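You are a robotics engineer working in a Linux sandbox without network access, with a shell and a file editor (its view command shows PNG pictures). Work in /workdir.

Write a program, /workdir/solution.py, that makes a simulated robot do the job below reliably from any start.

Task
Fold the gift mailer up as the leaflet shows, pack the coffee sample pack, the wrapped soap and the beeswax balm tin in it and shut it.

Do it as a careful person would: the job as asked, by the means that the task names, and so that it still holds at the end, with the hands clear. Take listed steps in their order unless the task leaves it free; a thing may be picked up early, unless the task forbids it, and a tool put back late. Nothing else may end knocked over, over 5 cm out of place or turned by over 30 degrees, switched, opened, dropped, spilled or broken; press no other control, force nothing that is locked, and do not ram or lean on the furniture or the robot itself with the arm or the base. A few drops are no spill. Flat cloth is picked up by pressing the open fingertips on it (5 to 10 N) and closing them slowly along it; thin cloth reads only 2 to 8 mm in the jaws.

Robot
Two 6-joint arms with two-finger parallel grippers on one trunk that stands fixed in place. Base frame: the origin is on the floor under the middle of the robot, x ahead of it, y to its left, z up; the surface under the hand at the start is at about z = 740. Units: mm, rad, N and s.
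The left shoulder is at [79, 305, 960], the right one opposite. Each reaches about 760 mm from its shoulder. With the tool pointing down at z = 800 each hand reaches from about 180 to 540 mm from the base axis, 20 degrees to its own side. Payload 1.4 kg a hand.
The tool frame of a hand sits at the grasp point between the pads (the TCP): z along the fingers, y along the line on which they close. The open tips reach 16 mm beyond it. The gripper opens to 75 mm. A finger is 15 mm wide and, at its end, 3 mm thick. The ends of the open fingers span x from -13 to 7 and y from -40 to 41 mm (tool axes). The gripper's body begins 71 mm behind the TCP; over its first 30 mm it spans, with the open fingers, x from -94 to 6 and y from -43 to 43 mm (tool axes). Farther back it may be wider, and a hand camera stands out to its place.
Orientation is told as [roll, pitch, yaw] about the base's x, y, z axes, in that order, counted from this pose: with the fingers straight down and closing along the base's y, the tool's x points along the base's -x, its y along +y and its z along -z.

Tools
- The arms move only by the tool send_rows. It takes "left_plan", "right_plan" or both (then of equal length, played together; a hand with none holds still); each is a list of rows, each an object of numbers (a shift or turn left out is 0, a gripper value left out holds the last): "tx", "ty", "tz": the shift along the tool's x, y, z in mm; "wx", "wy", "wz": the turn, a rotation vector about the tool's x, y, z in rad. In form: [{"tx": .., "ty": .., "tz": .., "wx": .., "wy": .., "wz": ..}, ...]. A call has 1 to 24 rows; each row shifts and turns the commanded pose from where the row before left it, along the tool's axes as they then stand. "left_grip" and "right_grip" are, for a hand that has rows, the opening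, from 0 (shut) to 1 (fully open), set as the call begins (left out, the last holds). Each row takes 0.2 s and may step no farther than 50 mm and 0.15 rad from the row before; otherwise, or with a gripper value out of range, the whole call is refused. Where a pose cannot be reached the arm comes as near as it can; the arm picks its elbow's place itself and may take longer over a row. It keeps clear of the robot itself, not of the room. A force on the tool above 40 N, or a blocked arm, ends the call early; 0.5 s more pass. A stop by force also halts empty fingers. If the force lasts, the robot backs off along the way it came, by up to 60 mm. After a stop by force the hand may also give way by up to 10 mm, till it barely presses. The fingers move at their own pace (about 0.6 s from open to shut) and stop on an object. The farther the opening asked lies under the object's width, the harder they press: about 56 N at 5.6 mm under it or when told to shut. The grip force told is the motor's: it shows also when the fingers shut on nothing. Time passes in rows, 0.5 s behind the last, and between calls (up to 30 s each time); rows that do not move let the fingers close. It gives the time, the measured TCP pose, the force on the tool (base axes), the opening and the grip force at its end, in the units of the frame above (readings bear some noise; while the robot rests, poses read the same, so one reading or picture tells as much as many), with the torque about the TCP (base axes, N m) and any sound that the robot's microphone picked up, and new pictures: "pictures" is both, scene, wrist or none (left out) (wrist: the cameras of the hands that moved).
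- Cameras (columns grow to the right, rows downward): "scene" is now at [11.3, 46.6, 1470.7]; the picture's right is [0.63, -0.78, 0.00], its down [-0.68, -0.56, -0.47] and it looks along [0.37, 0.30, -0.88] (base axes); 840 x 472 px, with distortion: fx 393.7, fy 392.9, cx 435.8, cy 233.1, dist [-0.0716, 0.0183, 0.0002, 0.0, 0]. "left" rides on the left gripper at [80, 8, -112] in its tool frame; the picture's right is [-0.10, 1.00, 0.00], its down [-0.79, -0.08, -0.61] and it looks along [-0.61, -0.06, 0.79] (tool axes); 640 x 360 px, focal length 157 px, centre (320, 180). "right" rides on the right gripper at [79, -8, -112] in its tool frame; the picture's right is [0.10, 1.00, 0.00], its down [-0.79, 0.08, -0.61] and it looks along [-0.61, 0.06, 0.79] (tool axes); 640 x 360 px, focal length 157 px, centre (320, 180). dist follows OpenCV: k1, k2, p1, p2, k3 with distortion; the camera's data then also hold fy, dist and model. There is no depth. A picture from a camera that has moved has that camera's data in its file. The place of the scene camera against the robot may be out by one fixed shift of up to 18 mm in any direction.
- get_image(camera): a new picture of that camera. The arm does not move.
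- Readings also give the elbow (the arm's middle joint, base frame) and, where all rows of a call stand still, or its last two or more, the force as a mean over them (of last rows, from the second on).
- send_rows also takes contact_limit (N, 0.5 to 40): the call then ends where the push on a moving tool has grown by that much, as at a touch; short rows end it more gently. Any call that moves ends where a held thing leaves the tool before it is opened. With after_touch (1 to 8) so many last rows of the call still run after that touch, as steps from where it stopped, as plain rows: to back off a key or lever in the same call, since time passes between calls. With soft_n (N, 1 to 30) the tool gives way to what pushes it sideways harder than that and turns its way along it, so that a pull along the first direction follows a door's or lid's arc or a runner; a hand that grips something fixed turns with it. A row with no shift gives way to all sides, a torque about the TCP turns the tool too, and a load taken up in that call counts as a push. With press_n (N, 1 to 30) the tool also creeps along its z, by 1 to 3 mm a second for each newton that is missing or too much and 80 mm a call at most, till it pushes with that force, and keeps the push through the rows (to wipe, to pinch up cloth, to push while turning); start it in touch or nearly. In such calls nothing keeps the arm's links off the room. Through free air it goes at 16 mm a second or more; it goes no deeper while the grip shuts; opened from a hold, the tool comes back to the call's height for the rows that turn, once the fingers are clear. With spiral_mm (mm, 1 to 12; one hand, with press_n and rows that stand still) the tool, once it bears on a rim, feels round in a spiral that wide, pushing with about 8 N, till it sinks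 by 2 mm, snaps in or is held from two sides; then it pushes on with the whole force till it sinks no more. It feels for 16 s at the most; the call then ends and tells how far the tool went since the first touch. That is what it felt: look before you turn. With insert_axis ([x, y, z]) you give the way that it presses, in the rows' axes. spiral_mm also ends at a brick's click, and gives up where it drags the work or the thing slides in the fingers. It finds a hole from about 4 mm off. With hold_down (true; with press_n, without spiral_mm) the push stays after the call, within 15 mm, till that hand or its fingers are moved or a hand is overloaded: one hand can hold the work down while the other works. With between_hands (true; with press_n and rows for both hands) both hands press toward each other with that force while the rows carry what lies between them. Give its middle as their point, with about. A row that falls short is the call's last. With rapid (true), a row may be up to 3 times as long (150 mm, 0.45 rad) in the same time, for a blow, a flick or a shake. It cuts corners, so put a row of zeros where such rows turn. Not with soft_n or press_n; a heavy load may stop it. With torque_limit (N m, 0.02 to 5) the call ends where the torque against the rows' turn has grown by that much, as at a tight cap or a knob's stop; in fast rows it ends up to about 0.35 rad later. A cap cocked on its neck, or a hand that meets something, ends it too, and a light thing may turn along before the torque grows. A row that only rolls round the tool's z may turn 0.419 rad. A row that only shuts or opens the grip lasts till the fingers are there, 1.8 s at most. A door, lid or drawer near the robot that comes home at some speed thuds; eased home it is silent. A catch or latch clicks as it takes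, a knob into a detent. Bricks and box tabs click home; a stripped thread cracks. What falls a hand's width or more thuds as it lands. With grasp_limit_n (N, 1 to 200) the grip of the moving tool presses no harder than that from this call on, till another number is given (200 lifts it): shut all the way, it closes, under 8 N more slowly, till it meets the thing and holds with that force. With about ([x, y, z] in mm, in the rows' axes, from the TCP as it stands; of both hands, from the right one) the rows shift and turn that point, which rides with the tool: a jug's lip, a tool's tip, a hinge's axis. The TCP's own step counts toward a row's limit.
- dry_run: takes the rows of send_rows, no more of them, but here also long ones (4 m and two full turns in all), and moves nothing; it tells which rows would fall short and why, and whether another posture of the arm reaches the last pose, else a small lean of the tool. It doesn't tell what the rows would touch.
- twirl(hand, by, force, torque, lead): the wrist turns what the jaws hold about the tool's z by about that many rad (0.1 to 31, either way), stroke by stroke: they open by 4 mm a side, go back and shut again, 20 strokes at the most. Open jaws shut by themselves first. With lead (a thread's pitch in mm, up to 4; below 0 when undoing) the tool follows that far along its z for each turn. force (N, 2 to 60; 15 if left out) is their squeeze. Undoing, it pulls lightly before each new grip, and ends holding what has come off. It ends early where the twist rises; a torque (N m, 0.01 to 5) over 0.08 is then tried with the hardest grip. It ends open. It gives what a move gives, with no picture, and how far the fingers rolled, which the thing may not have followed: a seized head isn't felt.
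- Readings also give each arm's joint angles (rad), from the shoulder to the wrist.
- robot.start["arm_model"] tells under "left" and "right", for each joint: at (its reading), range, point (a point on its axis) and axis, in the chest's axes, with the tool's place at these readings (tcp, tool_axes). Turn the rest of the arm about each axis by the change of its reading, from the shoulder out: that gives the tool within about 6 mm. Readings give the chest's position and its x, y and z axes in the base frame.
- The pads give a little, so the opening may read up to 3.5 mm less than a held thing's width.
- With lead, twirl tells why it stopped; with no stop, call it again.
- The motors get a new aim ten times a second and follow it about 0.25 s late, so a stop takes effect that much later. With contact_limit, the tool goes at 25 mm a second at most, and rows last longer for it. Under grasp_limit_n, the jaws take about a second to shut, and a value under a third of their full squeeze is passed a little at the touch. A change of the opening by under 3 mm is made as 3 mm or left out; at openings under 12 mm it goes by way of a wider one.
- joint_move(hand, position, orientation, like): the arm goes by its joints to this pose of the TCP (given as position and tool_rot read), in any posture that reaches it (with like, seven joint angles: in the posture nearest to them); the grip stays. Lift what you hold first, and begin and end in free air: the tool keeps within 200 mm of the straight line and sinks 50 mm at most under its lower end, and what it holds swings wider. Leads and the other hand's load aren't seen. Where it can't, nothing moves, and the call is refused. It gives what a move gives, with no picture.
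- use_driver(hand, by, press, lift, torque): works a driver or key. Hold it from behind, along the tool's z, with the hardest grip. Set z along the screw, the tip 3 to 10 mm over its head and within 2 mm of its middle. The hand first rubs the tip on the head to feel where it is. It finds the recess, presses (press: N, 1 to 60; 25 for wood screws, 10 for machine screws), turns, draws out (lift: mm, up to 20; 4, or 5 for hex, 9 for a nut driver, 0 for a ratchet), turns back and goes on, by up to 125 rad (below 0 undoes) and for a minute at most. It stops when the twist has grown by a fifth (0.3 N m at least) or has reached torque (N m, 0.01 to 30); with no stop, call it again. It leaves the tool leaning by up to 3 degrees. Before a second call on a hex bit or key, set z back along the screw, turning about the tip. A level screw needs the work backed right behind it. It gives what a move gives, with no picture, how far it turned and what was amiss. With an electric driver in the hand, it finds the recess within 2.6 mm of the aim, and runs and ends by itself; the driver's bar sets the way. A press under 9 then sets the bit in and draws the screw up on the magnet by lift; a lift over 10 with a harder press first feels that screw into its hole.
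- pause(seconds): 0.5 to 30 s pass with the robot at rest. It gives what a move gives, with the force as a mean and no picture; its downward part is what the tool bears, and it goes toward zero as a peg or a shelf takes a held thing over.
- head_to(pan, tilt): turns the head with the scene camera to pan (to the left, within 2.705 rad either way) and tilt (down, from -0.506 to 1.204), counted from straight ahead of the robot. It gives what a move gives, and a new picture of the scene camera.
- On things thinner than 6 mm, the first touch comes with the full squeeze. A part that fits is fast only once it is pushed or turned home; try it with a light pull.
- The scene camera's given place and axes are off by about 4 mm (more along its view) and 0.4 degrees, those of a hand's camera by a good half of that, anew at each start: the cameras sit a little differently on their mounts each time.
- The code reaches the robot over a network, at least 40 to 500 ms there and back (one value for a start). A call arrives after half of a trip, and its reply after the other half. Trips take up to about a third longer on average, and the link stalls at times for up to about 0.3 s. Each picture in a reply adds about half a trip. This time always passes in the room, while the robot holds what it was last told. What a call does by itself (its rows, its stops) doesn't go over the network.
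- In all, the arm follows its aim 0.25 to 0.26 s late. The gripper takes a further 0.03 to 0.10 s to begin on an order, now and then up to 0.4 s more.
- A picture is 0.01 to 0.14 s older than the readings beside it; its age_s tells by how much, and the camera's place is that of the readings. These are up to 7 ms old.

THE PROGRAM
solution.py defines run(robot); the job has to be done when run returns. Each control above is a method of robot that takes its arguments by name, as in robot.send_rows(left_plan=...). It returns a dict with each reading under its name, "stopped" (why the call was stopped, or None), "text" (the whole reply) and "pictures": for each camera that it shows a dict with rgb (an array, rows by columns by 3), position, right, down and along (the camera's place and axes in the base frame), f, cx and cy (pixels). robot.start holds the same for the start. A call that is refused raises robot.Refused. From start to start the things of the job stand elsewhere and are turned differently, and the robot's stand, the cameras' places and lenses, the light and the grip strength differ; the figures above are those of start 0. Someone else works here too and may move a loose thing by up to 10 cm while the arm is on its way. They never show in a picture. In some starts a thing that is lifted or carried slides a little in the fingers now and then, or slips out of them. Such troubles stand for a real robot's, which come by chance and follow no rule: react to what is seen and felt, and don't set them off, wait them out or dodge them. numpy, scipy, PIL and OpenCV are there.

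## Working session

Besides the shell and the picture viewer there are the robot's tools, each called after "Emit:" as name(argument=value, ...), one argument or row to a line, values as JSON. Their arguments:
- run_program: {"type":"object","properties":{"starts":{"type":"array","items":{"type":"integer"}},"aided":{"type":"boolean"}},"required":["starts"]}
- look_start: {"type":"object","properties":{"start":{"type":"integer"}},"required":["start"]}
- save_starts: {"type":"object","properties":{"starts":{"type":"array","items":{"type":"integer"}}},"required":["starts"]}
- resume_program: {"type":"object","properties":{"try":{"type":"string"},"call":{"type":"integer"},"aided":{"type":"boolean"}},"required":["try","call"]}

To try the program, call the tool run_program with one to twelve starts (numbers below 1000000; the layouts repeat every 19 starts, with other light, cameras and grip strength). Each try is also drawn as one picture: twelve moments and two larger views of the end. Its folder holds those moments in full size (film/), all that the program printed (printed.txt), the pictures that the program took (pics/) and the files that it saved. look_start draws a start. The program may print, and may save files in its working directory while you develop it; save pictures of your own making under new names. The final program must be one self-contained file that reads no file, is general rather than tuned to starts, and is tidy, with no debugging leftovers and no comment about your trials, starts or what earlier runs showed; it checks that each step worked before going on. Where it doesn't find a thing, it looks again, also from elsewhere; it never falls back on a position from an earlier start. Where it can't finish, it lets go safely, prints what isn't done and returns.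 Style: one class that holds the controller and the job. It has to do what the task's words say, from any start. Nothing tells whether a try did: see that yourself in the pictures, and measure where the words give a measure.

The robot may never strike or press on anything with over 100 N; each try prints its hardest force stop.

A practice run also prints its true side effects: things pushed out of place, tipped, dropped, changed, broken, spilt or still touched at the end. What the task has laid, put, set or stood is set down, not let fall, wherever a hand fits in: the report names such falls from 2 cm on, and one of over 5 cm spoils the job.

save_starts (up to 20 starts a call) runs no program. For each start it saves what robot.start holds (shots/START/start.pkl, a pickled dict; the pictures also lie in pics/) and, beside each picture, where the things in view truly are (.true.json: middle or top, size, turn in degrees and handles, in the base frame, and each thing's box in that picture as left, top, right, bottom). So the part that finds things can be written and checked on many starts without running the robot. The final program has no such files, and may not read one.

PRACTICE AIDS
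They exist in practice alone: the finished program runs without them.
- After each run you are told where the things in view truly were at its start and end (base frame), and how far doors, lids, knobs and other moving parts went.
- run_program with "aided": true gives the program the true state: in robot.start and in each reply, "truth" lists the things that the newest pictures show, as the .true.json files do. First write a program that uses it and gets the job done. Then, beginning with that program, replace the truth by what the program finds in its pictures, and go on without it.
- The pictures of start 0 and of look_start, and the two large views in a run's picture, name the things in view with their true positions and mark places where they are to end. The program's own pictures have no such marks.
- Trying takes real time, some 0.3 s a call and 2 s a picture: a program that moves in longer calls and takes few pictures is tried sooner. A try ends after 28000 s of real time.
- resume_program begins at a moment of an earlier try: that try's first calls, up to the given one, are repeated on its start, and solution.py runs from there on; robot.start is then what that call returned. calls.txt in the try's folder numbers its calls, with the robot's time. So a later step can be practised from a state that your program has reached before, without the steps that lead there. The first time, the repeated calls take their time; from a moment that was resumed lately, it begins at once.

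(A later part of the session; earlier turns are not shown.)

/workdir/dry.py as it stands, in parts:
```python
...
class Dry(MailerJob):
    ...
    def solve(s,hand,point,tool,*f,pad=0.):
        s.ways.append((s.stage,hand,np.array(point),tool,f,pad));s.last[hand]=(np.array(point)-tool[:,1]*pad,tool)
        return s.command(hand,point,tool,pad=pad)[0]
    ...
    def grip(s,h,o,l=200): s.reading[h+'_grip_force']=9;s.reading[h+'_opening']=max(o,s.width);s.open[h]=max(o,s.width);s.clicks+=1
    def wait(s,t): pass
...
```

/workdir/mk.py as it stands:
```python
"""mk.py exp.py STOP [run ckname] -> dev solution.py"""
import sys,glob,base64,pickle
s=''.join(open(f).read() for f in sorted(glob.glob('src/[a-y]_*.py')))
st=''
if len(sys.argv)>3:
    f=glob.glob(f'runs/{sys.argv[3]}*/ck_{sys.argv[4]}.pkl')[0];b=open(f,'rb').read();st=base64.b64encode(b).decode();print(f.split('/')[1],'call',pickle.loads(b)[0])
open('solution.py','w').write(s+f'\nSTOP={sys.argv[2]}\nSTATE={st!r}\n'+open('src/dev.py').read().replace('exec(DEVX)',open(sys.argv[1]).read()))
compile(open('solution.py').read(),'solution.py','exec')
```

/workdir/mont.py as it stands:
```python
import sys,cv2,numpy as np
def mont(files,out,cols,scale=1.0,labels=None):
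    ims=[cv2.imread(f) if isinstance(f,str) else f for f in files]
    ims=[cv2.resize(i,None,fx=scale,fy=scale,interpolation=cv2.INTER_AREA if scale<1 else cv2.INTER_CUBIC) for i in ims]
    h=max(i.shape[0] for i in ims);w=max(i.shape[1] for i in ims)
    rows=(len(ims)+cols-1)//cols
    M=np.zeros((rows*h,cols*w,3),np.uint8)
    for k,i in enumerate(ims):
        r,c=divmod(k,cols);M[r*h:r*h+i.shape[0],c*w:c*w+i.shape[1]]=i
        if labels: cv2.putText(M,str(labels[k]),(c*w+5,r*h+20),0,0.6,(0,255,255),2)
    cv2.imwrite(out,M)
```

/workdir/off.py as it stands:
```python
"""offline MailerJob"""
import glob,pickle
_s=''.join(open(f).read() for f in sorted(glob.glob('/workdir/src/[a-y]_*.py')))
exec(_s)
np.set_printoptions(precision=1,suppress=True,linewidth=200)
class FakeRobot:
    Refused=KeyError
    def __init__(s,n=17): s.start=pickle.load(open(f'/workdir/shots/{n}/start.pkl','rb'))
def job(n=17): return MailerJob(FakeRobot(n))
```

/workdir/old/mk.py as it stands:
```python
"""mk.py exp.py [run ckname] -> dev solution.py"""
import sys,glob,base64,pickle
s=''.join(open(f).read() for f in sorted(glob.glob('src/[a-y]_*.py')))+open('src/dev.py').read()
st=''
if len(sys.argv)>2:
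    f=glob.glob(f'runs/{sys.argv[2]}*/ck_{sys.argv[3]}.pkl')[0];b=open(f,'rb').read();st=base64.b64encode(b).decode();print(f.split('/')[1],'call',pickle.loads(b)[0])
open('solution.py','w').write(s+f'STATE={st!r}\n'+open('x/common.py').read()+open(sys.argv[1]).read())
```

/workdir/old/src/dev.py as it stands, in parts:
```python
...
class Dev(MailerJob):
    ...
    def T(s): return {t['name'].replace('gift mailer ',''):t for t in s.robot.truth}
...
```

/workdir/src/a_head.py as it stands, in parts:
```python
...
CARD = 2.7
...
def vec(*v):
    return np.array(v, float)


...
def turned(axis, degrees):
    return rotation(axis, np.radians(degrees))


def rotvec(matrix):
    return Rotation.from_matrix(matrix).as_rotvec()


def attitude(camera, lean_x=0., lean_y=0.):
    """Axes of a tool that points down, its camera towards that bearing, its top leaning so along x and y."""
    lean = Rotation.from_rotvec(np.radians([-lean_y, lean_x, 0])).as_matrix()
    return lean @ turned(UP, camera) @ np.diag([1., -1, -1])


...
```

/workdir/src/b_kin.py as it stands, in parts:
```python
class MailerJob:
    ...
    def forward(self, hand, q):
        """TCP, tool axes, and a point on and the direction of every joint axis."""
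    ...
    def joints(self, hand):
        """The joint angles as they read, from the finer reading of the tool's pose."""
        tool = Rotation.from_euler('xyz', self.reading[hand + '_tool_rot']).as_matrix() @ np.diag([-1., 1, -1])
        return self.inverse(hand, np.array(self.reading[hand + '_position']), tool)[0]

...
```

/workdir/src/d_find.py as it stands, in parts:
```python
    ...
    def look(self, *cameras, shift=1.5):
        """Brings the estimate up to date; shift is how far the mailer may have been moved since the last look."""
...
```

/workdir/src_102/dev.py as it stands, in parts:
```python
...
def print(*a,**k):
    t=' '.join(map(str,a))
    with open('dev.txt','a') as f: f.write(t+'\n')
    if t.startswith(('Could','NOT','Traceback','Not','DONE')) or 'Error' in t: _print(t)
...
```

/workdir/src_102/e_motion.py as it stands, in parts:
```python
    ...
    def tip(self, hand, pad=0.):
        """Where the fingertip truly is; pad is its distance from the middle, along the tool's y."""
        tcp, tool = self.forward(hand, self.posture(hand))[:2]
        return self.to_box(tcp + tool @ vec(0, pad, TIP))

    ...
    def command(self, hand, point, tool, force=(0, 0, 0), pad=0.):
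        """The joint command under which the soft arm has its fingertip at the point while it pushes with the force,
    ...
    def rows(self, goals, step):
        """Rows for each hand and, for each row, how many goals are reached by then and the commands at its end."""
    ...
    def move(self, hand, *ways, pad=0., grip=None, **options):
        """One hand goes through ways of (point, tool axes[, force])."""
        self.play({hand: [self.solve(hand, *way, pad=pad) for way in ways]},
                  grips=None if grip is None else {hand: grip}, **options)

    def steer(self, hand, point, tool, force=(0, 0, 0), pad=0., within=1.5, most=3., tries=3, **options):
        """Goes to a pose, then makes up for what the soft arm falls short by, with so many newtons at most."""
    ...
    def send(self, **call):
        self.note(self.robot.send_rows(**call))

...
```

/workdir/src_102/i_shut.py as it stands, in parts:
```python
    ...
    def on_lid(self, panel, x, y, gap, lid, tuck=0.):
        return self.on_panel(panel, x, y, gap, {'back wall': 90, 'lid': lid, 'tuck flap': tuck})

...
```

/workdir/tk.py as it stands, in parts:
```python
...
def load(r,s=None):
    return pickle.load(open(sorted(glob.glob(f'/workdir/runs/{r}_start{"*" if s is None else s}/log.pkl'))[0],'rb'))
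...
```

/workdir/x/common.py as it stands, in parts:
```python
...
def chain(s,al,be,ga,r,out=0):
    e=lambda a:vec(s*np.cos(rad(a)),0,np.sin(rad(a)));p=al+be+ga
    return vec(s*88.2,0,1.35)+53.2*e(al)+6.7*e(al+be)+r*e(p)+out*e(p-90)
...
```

```bash
cd /workdir && awk '($1>=266&&$1<=280)||($1>=336&&$1<=343)||($1>=409&&$1<=415)' runs/104_start15/trace.txt | tr -s ' '; echo; awk '($1>=780&&$1<=813)||($1>=872&&$1<=880)' runs/104_start15/trace.txt | tr -s ' '; grep -n "273\b" runs/104_start15/calls.txt | head -3 | cut -c1-300
```

```text
267 l [-255. -24. 240.] r [31. -3. 94.] 0.0 0.0 [-1.7, -1.1, -1.0] [-5.5, -8.0, 0.7]
269 l [-254. -24. 240.] r [30. 0. 25.] 0.0 0.0 [-0.3, -1.1, -1.5] [-2.1, -2.9, 0.9]
270 l [-254. -24. 240.] r [35. -6. -0.] 0.0 0.0 [-1.5, 0.2, -0.9] [0.8, 1.7, 14.9]
271 l [-116. -83. 95.] r [36. -6. -1.] 0.0 0.0 [-0.8, -1.1, 1.8] [-0.5, -1.2, 15.2]
273 l [-114. -76. 32.] r [29. 1. 6.] 0.0 0.0 [0.1, 0.2, -0.1] [0.7, 0.6, -1.2]
274 l [-111. -76. 16.] r [30. -1. 5.] 0.0 0.0 [1.7, 3.1, -1.8] [0.3, -0.8, 0.0]
276 l [-111. -65. 14.] r [30. -2. 5.] 0.0 0.0 [-3.5, -3.0, 2.3] [0.7, -1.3, 0.1]
277 l [-113. -58. 15.] r [30. -2. 5.] 0.0 0.0 [-2.4, -2.1, 1.6] [0.2, -0.1, 0.6]
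278 l [-113. -52. 16.] r [30. -2. 5.] 0.0 0.0 [-2.1, -1.6, 0.9] [0.3, 1.3, 0.4]
279 l [-111. -45. 18.] r [30. -2. 5.] 0.0 0.0 [0.6, 0.2, -0.7] [0.0, 0.3, -1.0]
280 l [-109. -39. 21.] r [31. -2. 5.] 0.0 0.0 [0.5, -0.6, -0.4] [-0.6, -0.3, -0.8]
336 l [-260. -25. 237.] r [36. -7. 16.] 39.8 0.0 [-0.9, 0.6, -0.5] [4.8, 6.3, -1.8]
337 l [-260. -25. 237.] r [ 41. -11. -1.] 39.8 0.0 [-0.5, 0.0, 0.5] [0.1, -0.2, 17.1]
338 l [-117. -84. 94.] r [ 41. -12. -1.] 0.0 0.0 [1.2, -0.4, -0.2] [0.5, -0.8, 15.7]
340 l [-114. -74. 25.] r [34. -5. 5.] 0.0 0.0 [0.8, 0.9, 0.1] [0.9, 0.6, 0.5]
341 l [-111. -77. 15.] r [35. -7. 4.] 0.0 0.0 [0.0, 0.8, 1.3] [-1.0, 0.4, 0.4]
343 l [-111. -66. 16.] r [35. -7. 4.] 0.0 0.0 [-1.7, -0.3, 1.6] [0.0, 0.5, 0.6]
409 l [-262. -22. 237.] r [ 35. -10. 19.] 39.6 0.0 [-2.0, -0.4, -1.1] [2.7, 4.1, 0.2]
410 l [-262. -22. 237.] r [ 40. -12. -1.] 39.6 0.0 [-0.9, -1.1, -1.4] [1.6, 2.1, 17.8]
411 l [-116. -83. 94.] r [ 40. -12. -1.] 0.0 0.0 [-1.6, -0.5, 0.4] [-0.7, 0.1, 16.1]
413 l [-112. -74. 21.] r [ 41. -12. -1.] 0.0 0.0 [-2.1, -0.3, 5.6] [0.5, 0.0, 17.0]
414 l [-110. -79. 16.] r [ 41. -12. -1.] 0.0 0.0 [-1.6, 3.0, 1.6] [0.2, 0.6, 16.3]

780 l [-355. -13. 236.] r [115. -38. 169.] 39.6 50.1 [-0.5, 0.1, -0.1] [0.8, 0.3, -2.1]
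782 l [-355. -12. 236.] r [ 41. 23. 158.] 39.6 50.1 [-0.7, -0.5, -0.1] [-2.7, -1.5, 1.2]
783 l [-355. -12. 236.] r [ 40. 24. 153.] 39.6 50.1 [-1.1, -0.7, -0.6] [0.5, -1.1, 0.4]
784 l [-355. -12. 236.] r [ 40. 25. 154.] 39.6 2.1 [-0.4, -0.8, 0.2] [-0.9, -0.7, -0.5]
785 l [-355. -12. 236.] r [ 40. 25. 154.] 39.6 2.1 [-1.1, -0.3, -0.2] [-0.5, -0.4, 0.5]
786 l [-355. -12. 236.] r [ 40. 24. 151.] 39.6 2.1 [-0.1, -0.6, -1.2] [0.2, -0.6, 4.1]
787 l [-355. -12. 236.] r [ 41. 24. 152.] 39.6 2.1 [-0.6, 0.1, -0.3] [-0.5, -1.6, 5.0]
788 l [-355. -12. 236.] r [ 42. 26. 152.] 39.6 2.1 [-0.6, -0.5, 0.2] [-1.0, 1.4, 5.1]
789 l [-180. 64. 138.] r [ 41. 26. 151.] 0.0 2.1 [-2.7, -0.3, -0.1] [-0.2, 0.5, 4.4]
791 l [-110. 63. 93.] r [ 42. 31. 151.] 0.0 2.1 [3.5, 2.6, -1.1] [-0.2, 1.2, 4.6]
792 l [-111. 59. 93.] r [ 42. 31. 151.] 0.0 2.1 [3.3, 0.0, -0.5] [0.4, -0.4, 5.1]
793 l [-108. 60. 97.] r [ 42. 31. 151.] 0.0 2.1 [2.9, 1.2, -1.6] [-0.3, 0.3, 4.4]
794 l [-108. 62. 99.] r [ 42. 31. 151.] 0.0 2.1 [1.9, 0.4, -1.5] [-0.7, 0.4, 4.7]
795 l [-107. 45. 98.] r [ 41. 24. 152.] 0.0 2.1 [4.8, 0.9, 1.4] [-0.7, -0.4, 4.6]
796 l [-107. 43. 98.] r [ 42. 25. 151.] 0.0 2.1 [5.1, 0.6, 1.7] [-0.6, -2.8, 5.3]
797 l [-106. 39. 97.] r [ 43. 27. 152.] 0.0 2.1 [4.5, 0.0, 0.4] [-2.8, -0.9, 2.3]
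798 l [-105. 30. 97.] r [ 42. 26. 152.] 0.0 2.1 [1.2, 1.2, -0.6] [-0.6, -0.5, 4.9]
799 l [-98. 18. 96.] r [ 41. 25. 152.] 0.0 2.1 [2.9, 3.3, 0.0] [-0.9, -1.3, 4.1]
800 l [-88. 15. 96.] r [ 39. 23. 152.] 0.0 2.1 [3.1, 3.9, -0.2] [0.9, -3.6, 6.1]
801 l [-82. 16. 95.] r [ 42. 27. 158.] 0.0 2.0 [0.5, 1.4, 0.6] [0.4, -0.5, -1.6]
802 l [-76. 19. 102.] r [ 43. 24. 151.] 0.0 2.1 [0.0, 1.7, 0.3] [1.0, -3.4, 6.7]
803 l [-67. 22. 101.] r [ 43. 24. 151.] 0.0 2.1 [-0.8, 1.6, 0.1] [0.7, -3.9, 5.6]
804 l [-60. 24. 96.] r [ 48. 30. 160.] 0.0 2.0 [-0.5, 0.9, -0.2] [0.3, 0.8, -0.6]
805 l [-60. 26. 98.] r [ 44. 25. 151.] 0.0 2.1 [-3.7, 0.0, -0.5] [0.9, -4.3, 6.3]
806 l [-53. 31. 98.] r [ 50. 32. 159.] 0.0 2.0 [-1.1, 0.7, 0.2] [0.8, -0.1, -0.4]
807 l [-53. 33. 99.] r [ 43. 25. 150.] 0.0 2.1 [-0.2, 0.6, -1.1] [1.7, -3.5, 7.3]
808 l [-53. 33. 99.] r [ 43. 25. 150.] 0.0 2.1 [0.0, 0.6, -1.7] [1.7, -3.5, 6.4]
809 l [-99. 20. 99.] r [ 38. 22. 150.] 0.0 2.1 [-1.3, 0.0, 0.7] [1.1, -3.5, 5.9]
810 l [-98. 20. 100.] r [ 39. 25. 159.] 0.0 2.0 [0.4, -0.1, 0.7] [0.6, 1.4, -0.5]
811 l [-98. 20. 100.] r [ 39. 25. 159.] 0.0 2.0 [0.7, 0.1, 0.5] [0.9, -0.3, 0.0]
812 l [-98. 20. 100.] r [ 40. 25. 157.] 0.0 2.0 [0.4, -0.2, -0.7] [0.2, 0.1, 0.1]
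813 l [-157. 20. 145.] r [ 39. 25. 157.] 0.0 2.0 [1.6, 0.8, 0.7] [0.7, 0.5, -0.4]
873 l [-354. -5. 239.] r [ 36. 18. 151.] 39.6 50.1 [-0.2, -0.6, 0.0] [-1.4, -1.7, 1.8]
874 l [-354. -5. 239.] r [ 37. 23. 153.] 39.6 50.1 [-0.6, 0.2, -0.5] [-2.2, -2.6, 1.1]
875 l [-354. -5. 239.] r [ 39. 25. 154.] 39.6 50.1 [0.1, -0.3, -0.8] [-3.7, -1.4, 2.5]
876 l [-354. -5. 239.] r [ 40. 26. 157.] 39.6 2.1 [-0.4, -0.5, -0.7] [-0.2, -0.1, 0.2]
877 l [-354. -5. 239.] r [ 40. 26. 157.] 39.6 2.1 [-0.9, 0.1, 0.6] [-0.4, -0.1, 0.7]
878 l [-354. -5. 239.] r [ 39. 27. 162.] 39.6 2.0 [-0.9, 0.4, 0.0] [-0.2, 0.1, 0.2]
879 l [-353. -5. 239.] r [ 39. 27. 163.] 39.6 2.0 [-0.6, 0.4, 0.0] [0.9, 0.3, -1.0]
880 l [-353. -5. 239.] r [ 39. 27. 160.] 39.6 2.0 [-0.4, 0.1, 0.3] [0.7, 0.3, -0.9]
273:273 410.8 s send_rows
857:857 1273.9 s send_rows
```

```bash
cd /workdir && grep -h "stopped in row" runs/10[0-4]_*/dev.txt | grep -v "held thing" | cut -c1-110 | awk '{$1="";print}' | head -0; for d in runs/09[5-9]_* runs/10[0-4]_*; do echo "$d: $(grep "stopped in row" $d/dev.txt | grep -v "held thing" | sed 's/!! \([0-9]*\).*row \([0-9]*\) (\([lr]\)[a-z]* hand): the \([a-z]*\).*/\1:\3\4/' | tr '\n' ' ')"; done; cat t37.py
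```

```text
runs/095_start1: 20:lforce 
runs/095_start16: 9:rforce 
runs/095_start2: 
runs/095_start4: 
runs/095_start5: 
runs/095_start6: 20:rforce 30:lforce 
runs/096_start6: 
runs/097_start2: 
runs/098_start2: 
runs/099_start2: 
runs/100_start5: 
runs/101_start5: 
runs/102_start10: 10:rforce 11:rforce 
runs/102_start12: 
runs/102_start13: 
runs/102_start14: 
runs/102_start7: 
runs/102_start9: 
runs/103_start0: 
runs/103_start11: 
runs/103_start18: 
runs/104_start0: 
runs/104_start11: 
runs/104_start15: 273:lforce 340:lforce 801:rarm 804:rarm 806:rarm 810:rarm 811:rarm 830:rarm 841:rarm 844:rarm 845:rarm 878:rarm 879:rarm 896:rarm 897:rarm 914:rarm 916:rarm 917:rarm 934:rarm 935:rarm 
runs/104_start17: 11:lforce 
runs/104_start18: 
runs/104_start3: 
from tk import *
import sys
r,s,a,b=sys.argv[1:5];a=int(a);b=int(b)
L=load(r,s);W=pickle.load(open(f'runs/{r}_start{s}/ways.pkl','rb'));j=job(int(s)%19)
np.set_printoptions(precision=0,suppress=True)
for st,n,h,way,pad in W:
    if a<=n<=b:
        e=[e for e in L if e['n']<=n][-1];j.state=e['state']
        q,room=j.command(h,*way,pad=pad);c=j.spheres(h,q);g=np.linalg.norm(np.maximum(c[:,[0,2]]-PLATFORM,0),axis=1)-SPHERES[:,4]
        print(n,h,np.array(way[0]),'q',np.degrees(q),'room',round(room),'plat',round(g.min()),g.argmin(),c[g.argmin()])
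print(j['box'],j['left'],j['right'])
```

```bash
cd /workdir && python t37.py 104 15 782 802 | grep right | cut -c1-150; python t37.py 104 15 876 879 | cut -c1-150; python t37.py 104 15 270 274| cut -c1-150; python t37.py 104 15 411 413| cut -c1-150; ls runs/104_start15 | head -30
```

```text
782 right [ 40.  24. 154.] q [ 44.  35. 139. -73.  84. -77.] room 12 plat 61 22 [ 242. -123.  941.]
785 right [ 40.  26. 155.] q [ 44.  36. 140. -63.  83. -75.] room 14 plat 55 22 [ 238. -128.  935.]
786 right [ 40.  26. 155.] q [ 44.  36. 140. -63.  83. -75.] room 14 plat 56 22 [ 239. -128.  936.]
787 right [ 40.  26. 155.] q [ 44.  36. 140. -63.  83. -75.] room 14 plat 57 22 [ 240. -127.  936.]
794 right [ 40.  26. 155.] q [ 44.  37. 139. -63.  84. -75.] room 14 plat 57 22 [ 241. -127.  935.]
795 right [ 40.  26. 155.] q [ 44.  37. 139. -63.  84. -75.] room 14 plat 57 22 [ 241. -127.  935.]
796 right [ 40.  26. 155.] q [ 44.  37. 139. -63.  84. -75.] room 14 plat 58 22 [ 242. -128.  935.]
797 right [ 40.  26. 155.] q [ 44.  36. 139. -63.  84. -75.] room 14 plat 59 22 [ 243. -128.  935.]
798 right [ 40.  26. 155.] q [ 44.  36. 139. -63.  83. -75.] room 14 plat 57 22 [ 241. -126.  935.]
799 right [ 40.  26. 155.] q [ 45.  37. 139. -63.  81. -75.] room 14 plat 55 22 [ 239. -125.  935.]
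800 right [ 40.  26. 155.] q [ 45.  37. 139. -63.  81. -75.] room 14 plat 54 22 [ 238. -124.  935.]
802 right [ 40.  26. 155.] q [ 45.  37. 140. -62.  80. -75.] room 14 plat 53 22 [ 237. -125.  934.]
877 right [ 40.  26. 157.] q [ 42.  33. 137. -52.  80. -72.] room 24 plat 78 22 [ 254. -125.  953.]
[412.  93. -84.] [-1.  0. -0.  1. -0. -1.] [ 1. -0.  1. -3. -2. -5.]
270 left [-118. -112.  184.] q [-19.  -0. 118.  62.  60. -16.] room 24 plat 141 5 [279. 383. 960.]
270 left [-118.  -83.   94.] q [-26.  26. 119.  50.  44. -29.] room 20 plat 56 0 [209. 387. 916.]
272 left [-111.  -77.   14.] q [-25.  39. 122.  31.  43. -27.] room 16 plat 50 0 [213. 381. 834.]
[410. 188. -86.] [-1. -0. -0.  1. -1. -0.] [ 1.  0. -0. -2. -1. -5.]
412 left [-111.  -77.   14.] q [-24.  38. 123.  30.  43. -26.] room 16 plat 49 0 [212. 376. 835.]
413 left [-111.  -77.   14.] q [-23.  39. 123.  30.  43. -26.] room 16 plat 48 0 [211. 376. 832.]
[407. 183. -86.] [-1.  0. -0.  1. -0. -1.] [ 1.  1. -0. -2. -1. -5.]
calls.txt
ck_125.pkl
ck_152.pkl
ck_198.pkl
ck_266.pkl
ck_320.pkl
ck_393.pkl
ck_42.pkl
ck_460.pkl
ck_5.pkl
ck_513.pkl
ck_554.pkl
ck_603.pkl
ck_61.pkl
ck_616.pkl
ck_650.pkl
ck_686.pkl
ck_727.pkl
ck_764.pkl
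ck_822.pkl
ck_856.pkl
ck_888.pkl
ck_906.pkl
ck_926.pkl
ck_944.pkl
ck_95.pkl
dev.txt
film
film.png
log.pkl
```

```bash
cd /workdir && ls runs/104_start15/film; python - <<'P'
import pickle,numpy as np
from tk import *
j=job(15)
np.set_printoptions(precision=1,suppress=True,linewidth=200)
print(np.degrees(j.chain['right']['limits']).T)
for r,s in (('104','15'),('104','17'),('104','3'),('104','0'),('102','7'),('102','9'),('102','10'),('102','12'),('102','13'),('102','14')):
    L=load(r,s);W=pickle.load(open(f'runs/{r}_start{s}/ways.pkl','rb'))
    es=[e for e in L if e['stage']=='fold in the left wing' and e['name']=='left' and e['reading']['right_opening']<5]
    for e in es[:2]:
        j.state=e['state'];j.reading=e['reading']
        w=[w for w in W if w[1]<e['n'] and w[2]=='right'][-1]
        q=j.solve('right',*w[3],pad=w[4]);m=j.joints('right')
        a=j.forward('right',q);b=j.forward('right',m)
        print(r,s,e['n'],'F',np.array(w[3][2]),'q',np.degrees(m),'lag',np.degrees(q-m),round(np.linalg.norm(a[0]-b[0])),'off',j['right'],e['reading']['right_force'])
P
```

```text
00_0s.png
01_76s.png
02_204s.png
03_413s.png
04_568s.png
05_790s.png
06_918s.png
07_979s.png
08_1029s.png
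09_1158s.png
10_1323s.png
11_1417s.png
[[-148.  -88.    2.  -88.    2. -118.]
 [ 173.  118.  175.   88.  178.  118.]]
104 15 790 F [-1.4  2.3 -6.1] q [ 44.   34.6 138.1 -70.6  83.2 -76. ] lag [-0.   1.9  1.   7.8 -0.1  1.2] 57 off [ 0.9 -0.3  0.6 -3.1 -1.7 -5.3] [-0.2, 0.5, 4.4]
104 15 835 F [-0.8  0.1 -5.5] q [ 41.2  33.5 134.8 -64.2  76.2 -75.7] lag [ 0.3  2.1  1.3  7.  -0.7  1.2] 59 off [ 1.1 -0.4  0.7 -3.  -1.7 -5.4] [0.1, -0.2, 4.2]
104 17 604 F [ 0.  0. -6.] q [ 45.8  28.6 138.1 -62.9  81.2 -78.5] lag [-0.   2.2  1.5  8.1 -0.1  1.2] 65 off [-0.3  0.2 -0.1 -0.3  0.   1.5] [-0.4, 1.0, 4.8]
104 3 580 F [ 0.  0. -6.] q [ 45.2  24.7 135.9 -53.   80.2 -75.7] lag [ 0.   2.2  1.6  8.  -0.3  1. ] 65 off [ 0.4  0.2 -0.3 -0.2  1.4  3. ] [-1.1, -0.1, 4.9]
104 0 605 F [ 0.  0. -6.] q [ 46.7  32.1 139.2 -71.5  83.8 -75.4] lag [0.1 2.1 1.1 8.7 0.1 1.4] 64 off [-0.6  0.6 -0.8  1.2 -0.5 -4. ] [-0.7, 0.0, 4.3]
102 7 564 F [-0.7  1.  -5.6] q [ 44.5  37.3 135.8 -77.   80.  -81.1] lag [0.  1.6 1.  8.2 0.  1.4] 57 off [ 1.8  0.1  0.1  1.7  2.8 -1.4] [0.1, -0.8, 4.1]
102 9 598 F [ 1.1 -1.1 -4.8] q [ 43.3  24.8 138.1 -56.6  78.1 -72.8] lag [0.2 1.6 1.5 7.5 1.1 0.8] 57 off [ 0.4  0.4 -0.4  0.3  0.7 -1.4] [-0.6, 0.8, 5.5]
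102 10 585 F [ 1.5 -2.3 -4.8] q [ 45.6  26.7 131.8 -52.3  76.9 -73.1] lag [ 0.2  1.3  2.2  8.4 -0.3  0.8] 65 off [-0.9  0.2  0.1  1.1 -0.4 -0.8] [-0.3, 0.7, 3.4]
102 12 556 F [ 0.  0. -6.] q [ 43.6  32.5 137.8 -66.2  80.5 -80.7] lag [0.2 1.5 1.3 9.6 0.2 1.8] 65 off [ 1.5 -0.5  0.4 -2.7  0.7  1.3] [-0.1, 0.9, 4.4]
102 13 545 F [-1.8  1.6 -6.4] q [ 43.4  24.8 136.3 -56.7  77.  -73. ] lag [ 0.2  1.8  1.1  8.4 -0.5  1. ] 60 off [-0.5  0.9 -0.6  2.3 -0.3 -1.6] [-1.0, -1.0, 5.1]
102 14 579 F [-1.6  2.5 -6.5] q [ 44.2  32.4 140.2 -74.3  79.8 -81.9] lag [-0.3  2.   0.8  8.5 -0.   1.2] 59 off [ 0.2  0.3 -0.2  1.9 -0.5  1. ] [-2.0, -0.4, 5.4]
```

```bash
cd /workdir && sed -n '799,803p;876,880p' runs/104_start15/calls.txt; cat runs/104_start15/printed.txt | tail -20 | cut -c1-400; cat sh.py | head -30
```

```text
799 1182.9 s send_rows
800 1183.7 s send_rows
801 1185.1 s send_rows
802 1186.9 s send_rows
803 1187.7 s send_rows
876 1306.7 s send_rows
877 1307.7 s pause
878 1310.8 s send_rows
879 1313.9 s send_rows
880 1314.6 s send_rows
Could not raise the walls this time: the front wall does not fold over.
Could not raise the walls this time: the front wall does not fold over.
Could not raise the walls this time: the front wall does not fold over.
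Could not pack the wrapped soap this time: the wrapped soap has been moved.
Could not fold in the left wing this time: an arm was stopped.
Could not fold in the left wing this time: an arm was stopped.
Could not fold in the left wing this time: an arm was stopped.
Could not fold in the left wing this time: an arm was stopped.
Could not fold in the left wing this time: an arm was stopped.
Could not fold in the left wing this time: an arm was stopped.
NOT DONE six tries to fold in the left wing have failed
"""sh.py RUN START n[:cam]... -> v/a.png with overlays"""
from tk import *
import sys
L=load(sys.argv[1],sys.argv[2]);ims=[];j=job(17)
for n in sys.argv[3:]:
    e=[e for e in L if e['n']==int(n)][0];j,s=restore(e,j);j.doubt('box',(3,3,2));j.fit([s]);ims.append(cv2.resize(draw(j,s),(640,360)))
    print(n,e['name'],[f"{h[0]} {j.tip(h).round()}" for h in HANDS])
mont(ims,'v/a.png',2)
```

View /workdir/runs/104_start15/film/09_1158s.png

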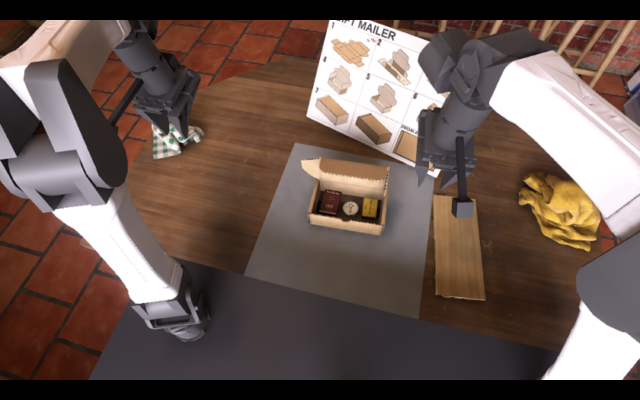

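```bash
cd /workdir && cat > y/x1.py <<'E'
def main(j):
    def lag(tag):
        a=j.forward('right',j.aim0);b=j.forward('right',j.joints('right'))
        print(tag,j.robot.n,j.reading['stopped'],'lag',np.degrees(j.aim0-j.joints('right')),round(np.linalg.norm(a[0]-b[0])),round(np.linalg.norm(rotvec(a[1].T@b[1])),3),'tip',j.tip('right'),j.reading['right_force'],j.reading['right_wrist_torque'],j.reading['right_elbow'])
    def way(lid, back=0.):
        tuck = j['tuck flap']
        tool = turned(X, lid + tuck) @ attitude(0, 48)
        return j.on_lid('tuck flap', 40, 196.8 + 24, -CARD / 2, lid, tuck)[0] - back * tool[:, 2], tool
    j.move('right', way(0, 100), grip=50, grasp_limit_n=200)
    j.look('right')
    j.steer('right', *way(j['lid'] + j['back wall'] - 90), step=20)
    j.grip('right', 0); j.wait(.5)
    def go(F,step=8):
        q=j.solve('right',*way(0),vec(*F));j.aim0=q
        plans,ends=j.rows([{'right':q}],step)
        j.send(right_plan=plans['right'][:24])
        if not j.reading['stopped']: j.aim['right']=q
        lag(f'{F} rows {len(plans["right"])}')
        if j.reading['stopped']: print(j.reading['text'][:900])
    for f in (0,2,3,4,5,6,7,8,9): go((0,0,-f))
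    j.robot.get_image(camera='scene');j.robot.get_image(camera='right');j.robot.get_image(camera='left')
    go((0,0,0))
    for F in ((0,0,-6),(0,0,0),(0,3,-3),(0,-3,-3),(3,0,-3),(-3,0,-3),(0,0,0)): go(F)
E
cat y/base.py y/x1.py > y/x.py; python mk.py y/x.py 99 104_start15 888
```

```text
104_start15 call 888
```

Emit:
resume_program(
  try="104_start15",
  call=888,
  aided=true,
)

```text
start 15: the program ran to its end; ended at 1362 s after 27 calls; force stops 2, the hardest at 40 N; side effects: parcel box flap is still touched; picture: runs/105_start15/film.png
truly, at the start (base frame, mm): gift mailer middle [347.0, 152.0, 741.0], turned -101.0 degrees; coffee sample pack middle [457.0, -180.0, 756.0], turned -83.0 degrees; gift mailer inside top [351.0, 151.0, 743.0], turned -101.0 degrees; wrapped soap middle [371.0, -191.0, 756.0], turned -83.0 degrees; beeswax balm tin middle [298.0, -200.0, 756.0], turned -83.0 degrees; gift mailer right front ear middle [254.0, 62.0, 741.0], turned to -0.0 degrees (shut 90.0, open 0.0); gift mailer right outer wall middle [324.0, 39.0, 741.0], turned to -0.0 degrees (shut 90.0, open 0.0); gift mailer front wall middle [273.0, 167.0, 741.0], turned to 0.0 degrees (shut 90.0, open 0.0); gift mailer right wall top middle [319.0, 10.0, 741.0], turned to -0.0 degrees (shut 90.0, open 0.0); goods board middle [383.0, -190.0, 744.0], turned -83.0 degrees; gift mailer right inner wall middle [313.0, -18.0, 741.0], turned to 0.0 degrees (shut 90.0, open 0.0); gift mailer right back ear middle [399.0, 34.0, 741.0], turned to 0.0 degrees (shut 90.0, open 0.0); gift mailer back wall middle [421.0, 138.0, 741.0], turned to -0.0 degrees (shut 90.0, open 0.0); gift mailer left front ear middle [294.0, 270.0, 741.0], turned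 to -0.0 degrees (shut 90.0, open 0.0); gift mailer left outer wall middle [369.0, 265.0, 741.0], turned to -0.0 degrees (shut 90.0, open 0.0); gift mailer right lid wing middle [475.0, 29.0, 741.0], turned to 0.0 degrees (shut 90.0, open 0.0)
truly, at the end (base frame, mm): gift mailer middle [414.0, 87.0, 741.0], turned -84.0 degrees; coffee sample pack middle [422.0, 134.0, 751.0], turned -85.0 degrees; gift mailer inside top [418.0, 88.0, 743.0], turned -84.0 degrees; wrapped soap middle [429.0, 35.0, 751.0], turned -172.0 degrees; beeswax balm tin middle [391.0, 74.0, 751.0], turned -167.0 degrees; gift mailer tuck flap middle [438.0, 89.0, 897.0], turned to 66.6 degrees (shut 90.0, open 0.0); gift mailer right lid wing middle [450.0, 11.0, 842.0], turned to 83.3 degrees (shut 90.0, open 0.0); gift mailer lid middle [461.0, 92.0, 842.0], turned to 1.9 degrees (shut 90.0, open 0.0); gift mailer right wall top middle [423.0, 2.0, 795.0], turned to 84.4 degrees (shut 90.0, open 0.0); gift mailer right inner wall middle [422.0, 6.0, 769.0], turned to 94.8 degrees (shut 90.0, open 0.0); gift mailer right outer wall middle [423.0, -1.0, 768.0], turned to 89.5 degrees (shut 90.0, open 0.0); gift mailer back wall middle [463.0, 92.0, 768.0], turned to 90.3 degrees (shut 90.0, open 0.0); gift mailer left lid wing middle [435.0, 171.0, 842.0], turned to 76.1 degrees (shut 90.0, open 0.0); gift mailer front wall middle [366.0, 82.0, 768.0], turned to 90.5 degrees (shut 90.0, open 0.0); gift mailer left wall top middle [406.0, 172.0, 795.0], turned to 80.8 degrees (shut 90.0, open 0.0); gift mailer left inner wall middle [406.0, 168.0, 770.0], turned to 98.3 degrees (shut 90.0, open 0.0)
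truly, parts that move: gift mailer right front ear turns from 90 (shut) to 0 (open) degrees: -0 at the start, -6.1 to 148.3 on the way, 89.4 at the end; gift mailer right outer wall turns from 90 (shut) to 0 (open) degrees: -0 at the start, -0 to 90.5 on the way, 89.5 at the end; gift mailer front wall turns from 90 (shut) to 0 (open) degrees: 0 at the start, 0 to 139 on the way, 90.5 at the end; gift mailer right wall top turns from 90 (shut) to 0 (open) degrees: -0 at the start, -0 to 98.9 on the way, 84.4 at the end; gift mailer right inner wall turns from 90 (shut) to 0 (open) degrees: 0 at the start, 0 to 107.3 on the way, 94.8 at the end; gift mailer right back ear turns from 90 (shut) to 0 (open) degrees: 0 at the start, -5.5 to 137.2 on the way, 89.4 at the end; gift mailer back wall turns from 90 (shut) to 0 (open) degrees: -0 at the start, -0 to 138.4 on the way, 90.3 at the end; gift mailer left front ear turns from 90 (shut) to 0 (open) degrees: -0 at the start, -6.1 to 157.2 on the way, 89.4 at the end
```

```bash
cd /workdir && ls -d runs/105* && cat runs/105_start15/dev.txt | tr -s ' ' | cut -c1-260
```

```text
runs/105_start15
 look 890 r 0.97 box [417. 85. -85.] err [-0.7 7.1 1.8] 
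(0, 0, 0) rows 2 896 None lag [-0. 0. 0.1 -0.2 -0.3 -0.1] 1 0.006 tip [ 40.5 27. 157.1] [-0.5, 0.0, 0.7] [0.19, -0.1, -0.04] [173.8, -199.8, 1189.1]
(0, 0, -2) rows 3 897 None lag [-0. 0.8 0.6 2.4 -0.3 0.3] 21 0.066 tip [ 40.7 26.4 155.8] [0.6, 1.0, 2.2] [0.09, -0.06, -0.1] [173.8, -199.8, 1189.1]
(0, 0, -3) rows 2 898 None lag [-0.1 1.2 0.8 3.8 -0.4 0.6] 32 0.102 tip [ 40.5 25.9 155.5] [1.4, 1.9, 3.1] [0.1, -0.08, -0.1] [173.2, -199.9, 1189.1]
(0, 0, -4) rows 2 899 None lag [-0.1 1.5 1. 5.2 -0.3 0.9] 44 0.14 tip [ 40.9 26. 155.5] [-0.9, 0.9, 1.3] [0.17, -0.17, -0.16] [173.2, -199.9, 1189.1]
(0, 0, -5) rows 2 900 None lag [-0.2 2. 1.3 6.2 -0.2 1.2] 54 0.171 tip [ 40. 25. 154.8] [-1.6, 0.4, 4.7] [0.18, -0.15, -0.14] [173.2, -199.9, 1189.1]
(0, 0, -6) rows 2 901 None lag [-0.3 2.3 1.5 7.8 -0.4 1.5] 65 0.209 tip [ 39.5 24.1 154.3] [-1.4, -1.7, 7.4] [0.1, -0.14, 0.0] [173.2, -199.9, 1189.1]
!! 902 ['stopped in row 2 (right hand): the arm was blocked; the commanded pose is now the measured one']
(0, 0, -7) rows 2 902 stopped in row 2 (right hand): the arm was blocked; the commanded pose is now the measured one lag [-0.1 2.8 1.8 10.7 -0.3 1.8] 84 0.275 tip [ 39.4 27. 161.9] [0.2, -0.4, -0.2] [0.01, -0.04, 0.01] [173.2, -199.9, 1189.1]
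t: 1341.8
left_position: [369.7, 439.6, 995.5]
left_tool_rot: [0.002, -0.145, -0.002]
left_force: [-0.9, 0.5, 0.3]
left_wrist_torque: [0.03, -0.01, 0.0]
left_opening: 39.6
left_grip_force: 0.0
left_joint angles: [-0.4, 0.297, 0.0, 1.407, 1.306, 1.515, -0.398]
left_elbow: [149.0, 337.9, 1212.7]
right_position: [446.8, 31.7, 891.1]
right_tool_rot: [-1.281, -0.349, 2.402]
right_force: [0.2, -0.4, -0.2]
right_wrist_torque: [0.01, -0.04, 0.01]
right_opening: 2.1
right_grip_force: 57.9
right_joint angles: [0.724, 0.518, 0.0, 2.34, -1.011, 1.37, -1.265]
right_elbow: [173.2, -199.9, 1189.1]
right joints allow a turn about the tool's z of: [3.316, -0.698]
chest position: [0.1, -0.1, 960.0]
chest axes: [[1.0, 0.0, 0.0], [0.0, 1.0, 0.0], [0.0, 0.0, 1.0]]
head pan, tilt: [0.25, 1.051]
stops so far: 14, the hardest at 40 N
stopped in row 2 (right hand): the arm was blocked; the commanded pose is now 
!! 903 ['stopped in row 12 (right hand): the arm was blocked; the commanded pose is now the measured one']
(0, 0, -8) rows 12 903 stopped in row 12 (right hand): the arm was blocked; the commanded pose is now the measured one lag [-0. 3.1 2. 12.4 -0.2 2.1] 96 0.316 tip [ 39.9 27.3 162.8] [-0.8, -0.8, -1.0] [0.01, -0.06, 0.0] [173.2, -199.9, 1189.1]
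t: 1345.3
left_position: [369.8, 439.4, 995.5]
left_tool_rot: [0.002, -0.145, -0.003]
left_force: [-1.0, -0.1, -0.5]
left_wrist_torque: [0.01, -0.03, -0.03]
left_opening: 39.6
left_grip_force: 0.2
left_joint angles: [-0.4, 0.297, 0.0, 1.407, 1.306, 1.515, -0.398]
left_elbow: [149.0, 337.9, 1212.7]
right_position: [447.1, 31.3, 891.9]
right_tool_rot: [-1.285, -0.349, 2.403]
right_force: [-0.8, -0.8, -1.0]
right_wrist_torque: [0.01, -0.06, 0.0]
right_opening: 2.1
right_grip_force: 58.0
right_joint angles: [0.724, 0.518, 0.0, 2.339, -1.012, 1.37, -1.265]
right_elbow: [173.2, -199.9, 1189.1]
right joints allow a turn about the tool's z of: [3.316, -0.698]
chest position: [0.1, -0.1, 960.0]
chest axes: [[1.0, 0.0, 0.0], [0.0, 1.0, 0.0], [0.0, 0.0, 1.0]]
head pan, tilt: [0.25, 1.051]
stops so far: 15, the hardest at 40 N
stopped in row 12 (right hand): the arm was blocked; the commanded pose i
!! 904 ['stopped in row 14 (right hand): the arm was blocked; the commanded pose is now the measured one']
(0, 0, -9) rows 14 904 stopped in row 14 (right hand): the arm was blocked; the commanded pose is now the measured one lag [-0. 3.4 2.4 14.1 -0.4 2.4] 108 0.358 tip [ 40.1 28.4 163.7] [0.4, 0.3, -0.8] [-0.03, -0.04, -0.02] [173.2, -199.9, 1189.1]
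t: 1349.2
left_position: [369.9, 439.3, 995.5]
left_tool_rot: [0.002, -0.145, -0.003]
left_force: [-1.2, -0.4, -0.6]
left_wrist_torque: [-0.02, 0.01, -0.01]
left_opening: 39.6
left_grip_force: 0.0
left_joint angles: [-0.398, 0.297, 0.0, 1.407, 1.306, 1.515, -0.398]
left_elbow: [149.1, 338.1, 1212.0]
right_position: [448.2, 31.2, 892.7]
right_tool_rot: [-1.29, -0.346, 2.402]
right_force: [0.4, 0.3, -0.8]
right_wrist_torque: [-0.03, -0.04, -0.02]
right_opening: 2.1
right_grip_force: 58.0
right_joint angles: [0.723, 0.518, 0.0, 2.339, -1.018, 1.374, -1.267]
right_elbow: [173.2, -199.9, 1189.1]
right joints allow a turn about the tool's z of: [3.316, -0.698]
chest position: [0.1, -0.1, 960.0]
chest axes: [[1.0, 0.0, 0.0], [0.0, 1.0, 0.0], [0.0, 0.0, 1.0]]
head pan, tilt: [0.25, 1.051]
stops so far: 16, the hardest at 40 N
stopped in row 14 (right hand): the arm was blocked; the commanded pos
(0, 0, 0) rows 1 908 None lag [ 0. 0.2 0.1 -0.6 -0.5 -0.1] 2 0.011 tip [ 41.4 27.4 157.1] [-1.2, -0.6, 2.6] [0.07, 0.0, -0.01] [173.2, -199.9, 1189.1]
!! 909 ['stopped in row 9 (right hand): the arm was blocked; the commanded pose is now the measured one']
(0, 0, -6) rows 9 909 stopped in row 9 (right hand): the arm was blocked; the commanded pose is now the measured one lag [ 0.1 2.5 1.8 9.2 -0.4 1.3] 74 0.24 tip [ 40.8 29.2 163.5] [-0.2, -0.4, -1.1] [0.02, -0.08, 0.01] [173.1, -200.9, 1190.0]
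t: 1353.1
left_position: [370.0, 439.3, 995.6]
left_tool_rot: [0.002, -0.145, -0.003]
left_force: [0.7, 0.2, -0.6]
left_wrist_torque: [-0.02, -0.01, -0.02]
left_opening: 39.6
left_grip_force: 0.0
left_joint angles: [-0.4, 0.297, 0.0, 1.405, 1.306, 1.515, -0.398]
left_elbow: [149.1, 338.1, 1212.0]
right_position: [449.0, 30.6, 892.6]
right_tool_rot: [-1.285, -0.353, 2.396]
right_force: [-0.2, -0.4, -1.1]
right_wrist_torque: [0.02, -0.08, 0.01]
right_opening: 2.1
right_grip_force: 58.0
right_joint angles: [0.721, 0.517, 0.0, 2.335, -1.007, 1.374, -1.26]
right_elbow: [173.1, -200.9, 1190.0]
right joints allow a turn about the tool's z of: [3.316, -0.698]
chest position: [0.1, -0.1, 960.0]
chest axes: [[1.0, 0.0, 0.0], [0.0, 1.0, 0.0], [0.0, 0.0, 1.0]]
head pan, tilt: [0.25, 1.051]
stops so far: 17, the hardest at 40 N
stopped in row 9 (right hand): the arm was blocked; the commanded pose is
(0, 0, 0) rows 1 910 None lag [-0.1 0.2 0.2 -0.7 -0.4 -0. ] 1 0.008 tip [ 40.5 27. 157.4] [0.9, 0.0, 0.7] [0.11, -0.03, 0.02] [173.1, -200.0, 1190.2]
(0, 3, -3) rows 4 911 None lag [-0.4 1.3 0.4 2.3 1.2 0. ] 25 0.076 tip [ 43.8 28.8 156.3] [-2.0, -0.4, -0.2] [0.25, -0.18, 0.08] [172.9, -200.9, 1189.0]
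(0, -3, -3) rows 4 912 None lag [ 0.6 1.6 1.3 4.2 -1.8 0.7] 43 0.133 tip [ 40.1 24.9 155.6] [1.4, -1.3, 4.2] [0.11, -0.09, -0.09] [172.7, -200.9, 1190.2]
(3, 0, -3) rows 4 913 None lag [-0.6 1.4 1.1 4.2 2.1 0.6] 40 0.128 tip [ 44.5 28.2 155.3] [-0.9, 2.0, 3.6] [0.14, -0.07, -0.01] [174.1, -201.1, 1189.0]
(-3, 0, -3) rows 5 914 None lag [ 0.6 1.4 0.4 2.6 -1.7 0.4] 28 0.088 tip [ 35.7 22. 156.1] [0.3, -0.1, 1.4] [0.11, -0.25, -0.21] [172.0, -199.9, 1190.1]
(0, 0, 0) rows 5 915 None lag [-0.3 0.2 0.1 -0.6 0.3 -0.4] 4 0.013 tip [ 37. 23.9 156.9] [0.9, 0.3, 1.6] [0.02, 0.06, 0.12] [171.9, -199.9, 1188.7]
```

```bash
cd /workdir && cat > t42.py <<'P'
from tk import *
import sys,collections
j=job(15);res=collections.defaultdict(list)
for r,s in (('104','15'),('104','17'),('102','7'),('102','12')):
    L=load(r,s);W=pickle.load(open(f'runs/{r}_start{s}/ways.pkl','rb'))
    for st,n,h,way,pad in W:
        if len(way)<3 or np.linalg.norm(way[2])<3: continue
        es=[e for e in L if e['n']<=n]
        if not es: continue
        j.state=es[-1]['state']
        q=j.command(h,*way,pad=pad)[0];q0=j.command(h,*way[:2],pad=pad)[0]
        a=j.forward(h,q);b=j.forward(h,q0);lag=np.linalg.norm(a[0]-b[0])
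        if lag>50: res[st,h,int(np.linalg.norm(way[2])//2*2)].append((lag,np.linalg.norm(rotvec(a[1].T@b[1]))))
for k,v in sorted(res.items()): v=np.array(v);print(k,len(v),v[:,0].max().round(),v[:,1].max().round(2))
P
python t42.py
```

```text
('crease the tuck flap', 'right', 6) 9 54.0 0.19
('fold in the left ears', 'right', 16) 6 113.0 0.31
('fold in the left wing', 'right', 4) 6 65.0 0.21
('fold in the left wing', 'right', 6) 65 74.0 0.25
('fold in the right ears', 'left', 16) 4 77.0 0.25
('prise up the front wall', 'left', 10) 39 56.0 0.19
('prise up the front wall', 'left', 18) 37 65.0 0.24
('prise up the front wall', 'right', 10) 5 62.0 0.19
('prise up the tuck flap', 'left', 18) 9 57.0 0.23
('raise the walls', 'left', 16) 1 50.0 0.19
('raise the walls', 'right', 10) 7 73.0 0.2
('roll the left side wall', 'left', 14) 6 55.0 0.18
('roll the left side wall', 'right', 6) 6 53.0 0.16
('roll the right side wall', 'right', 14) 4 82.0 0.2
('shut the lid', 'left', 14) 76 67.0 0.23
('shut the lid', 'right', 12) 3 74.0 0.23
```

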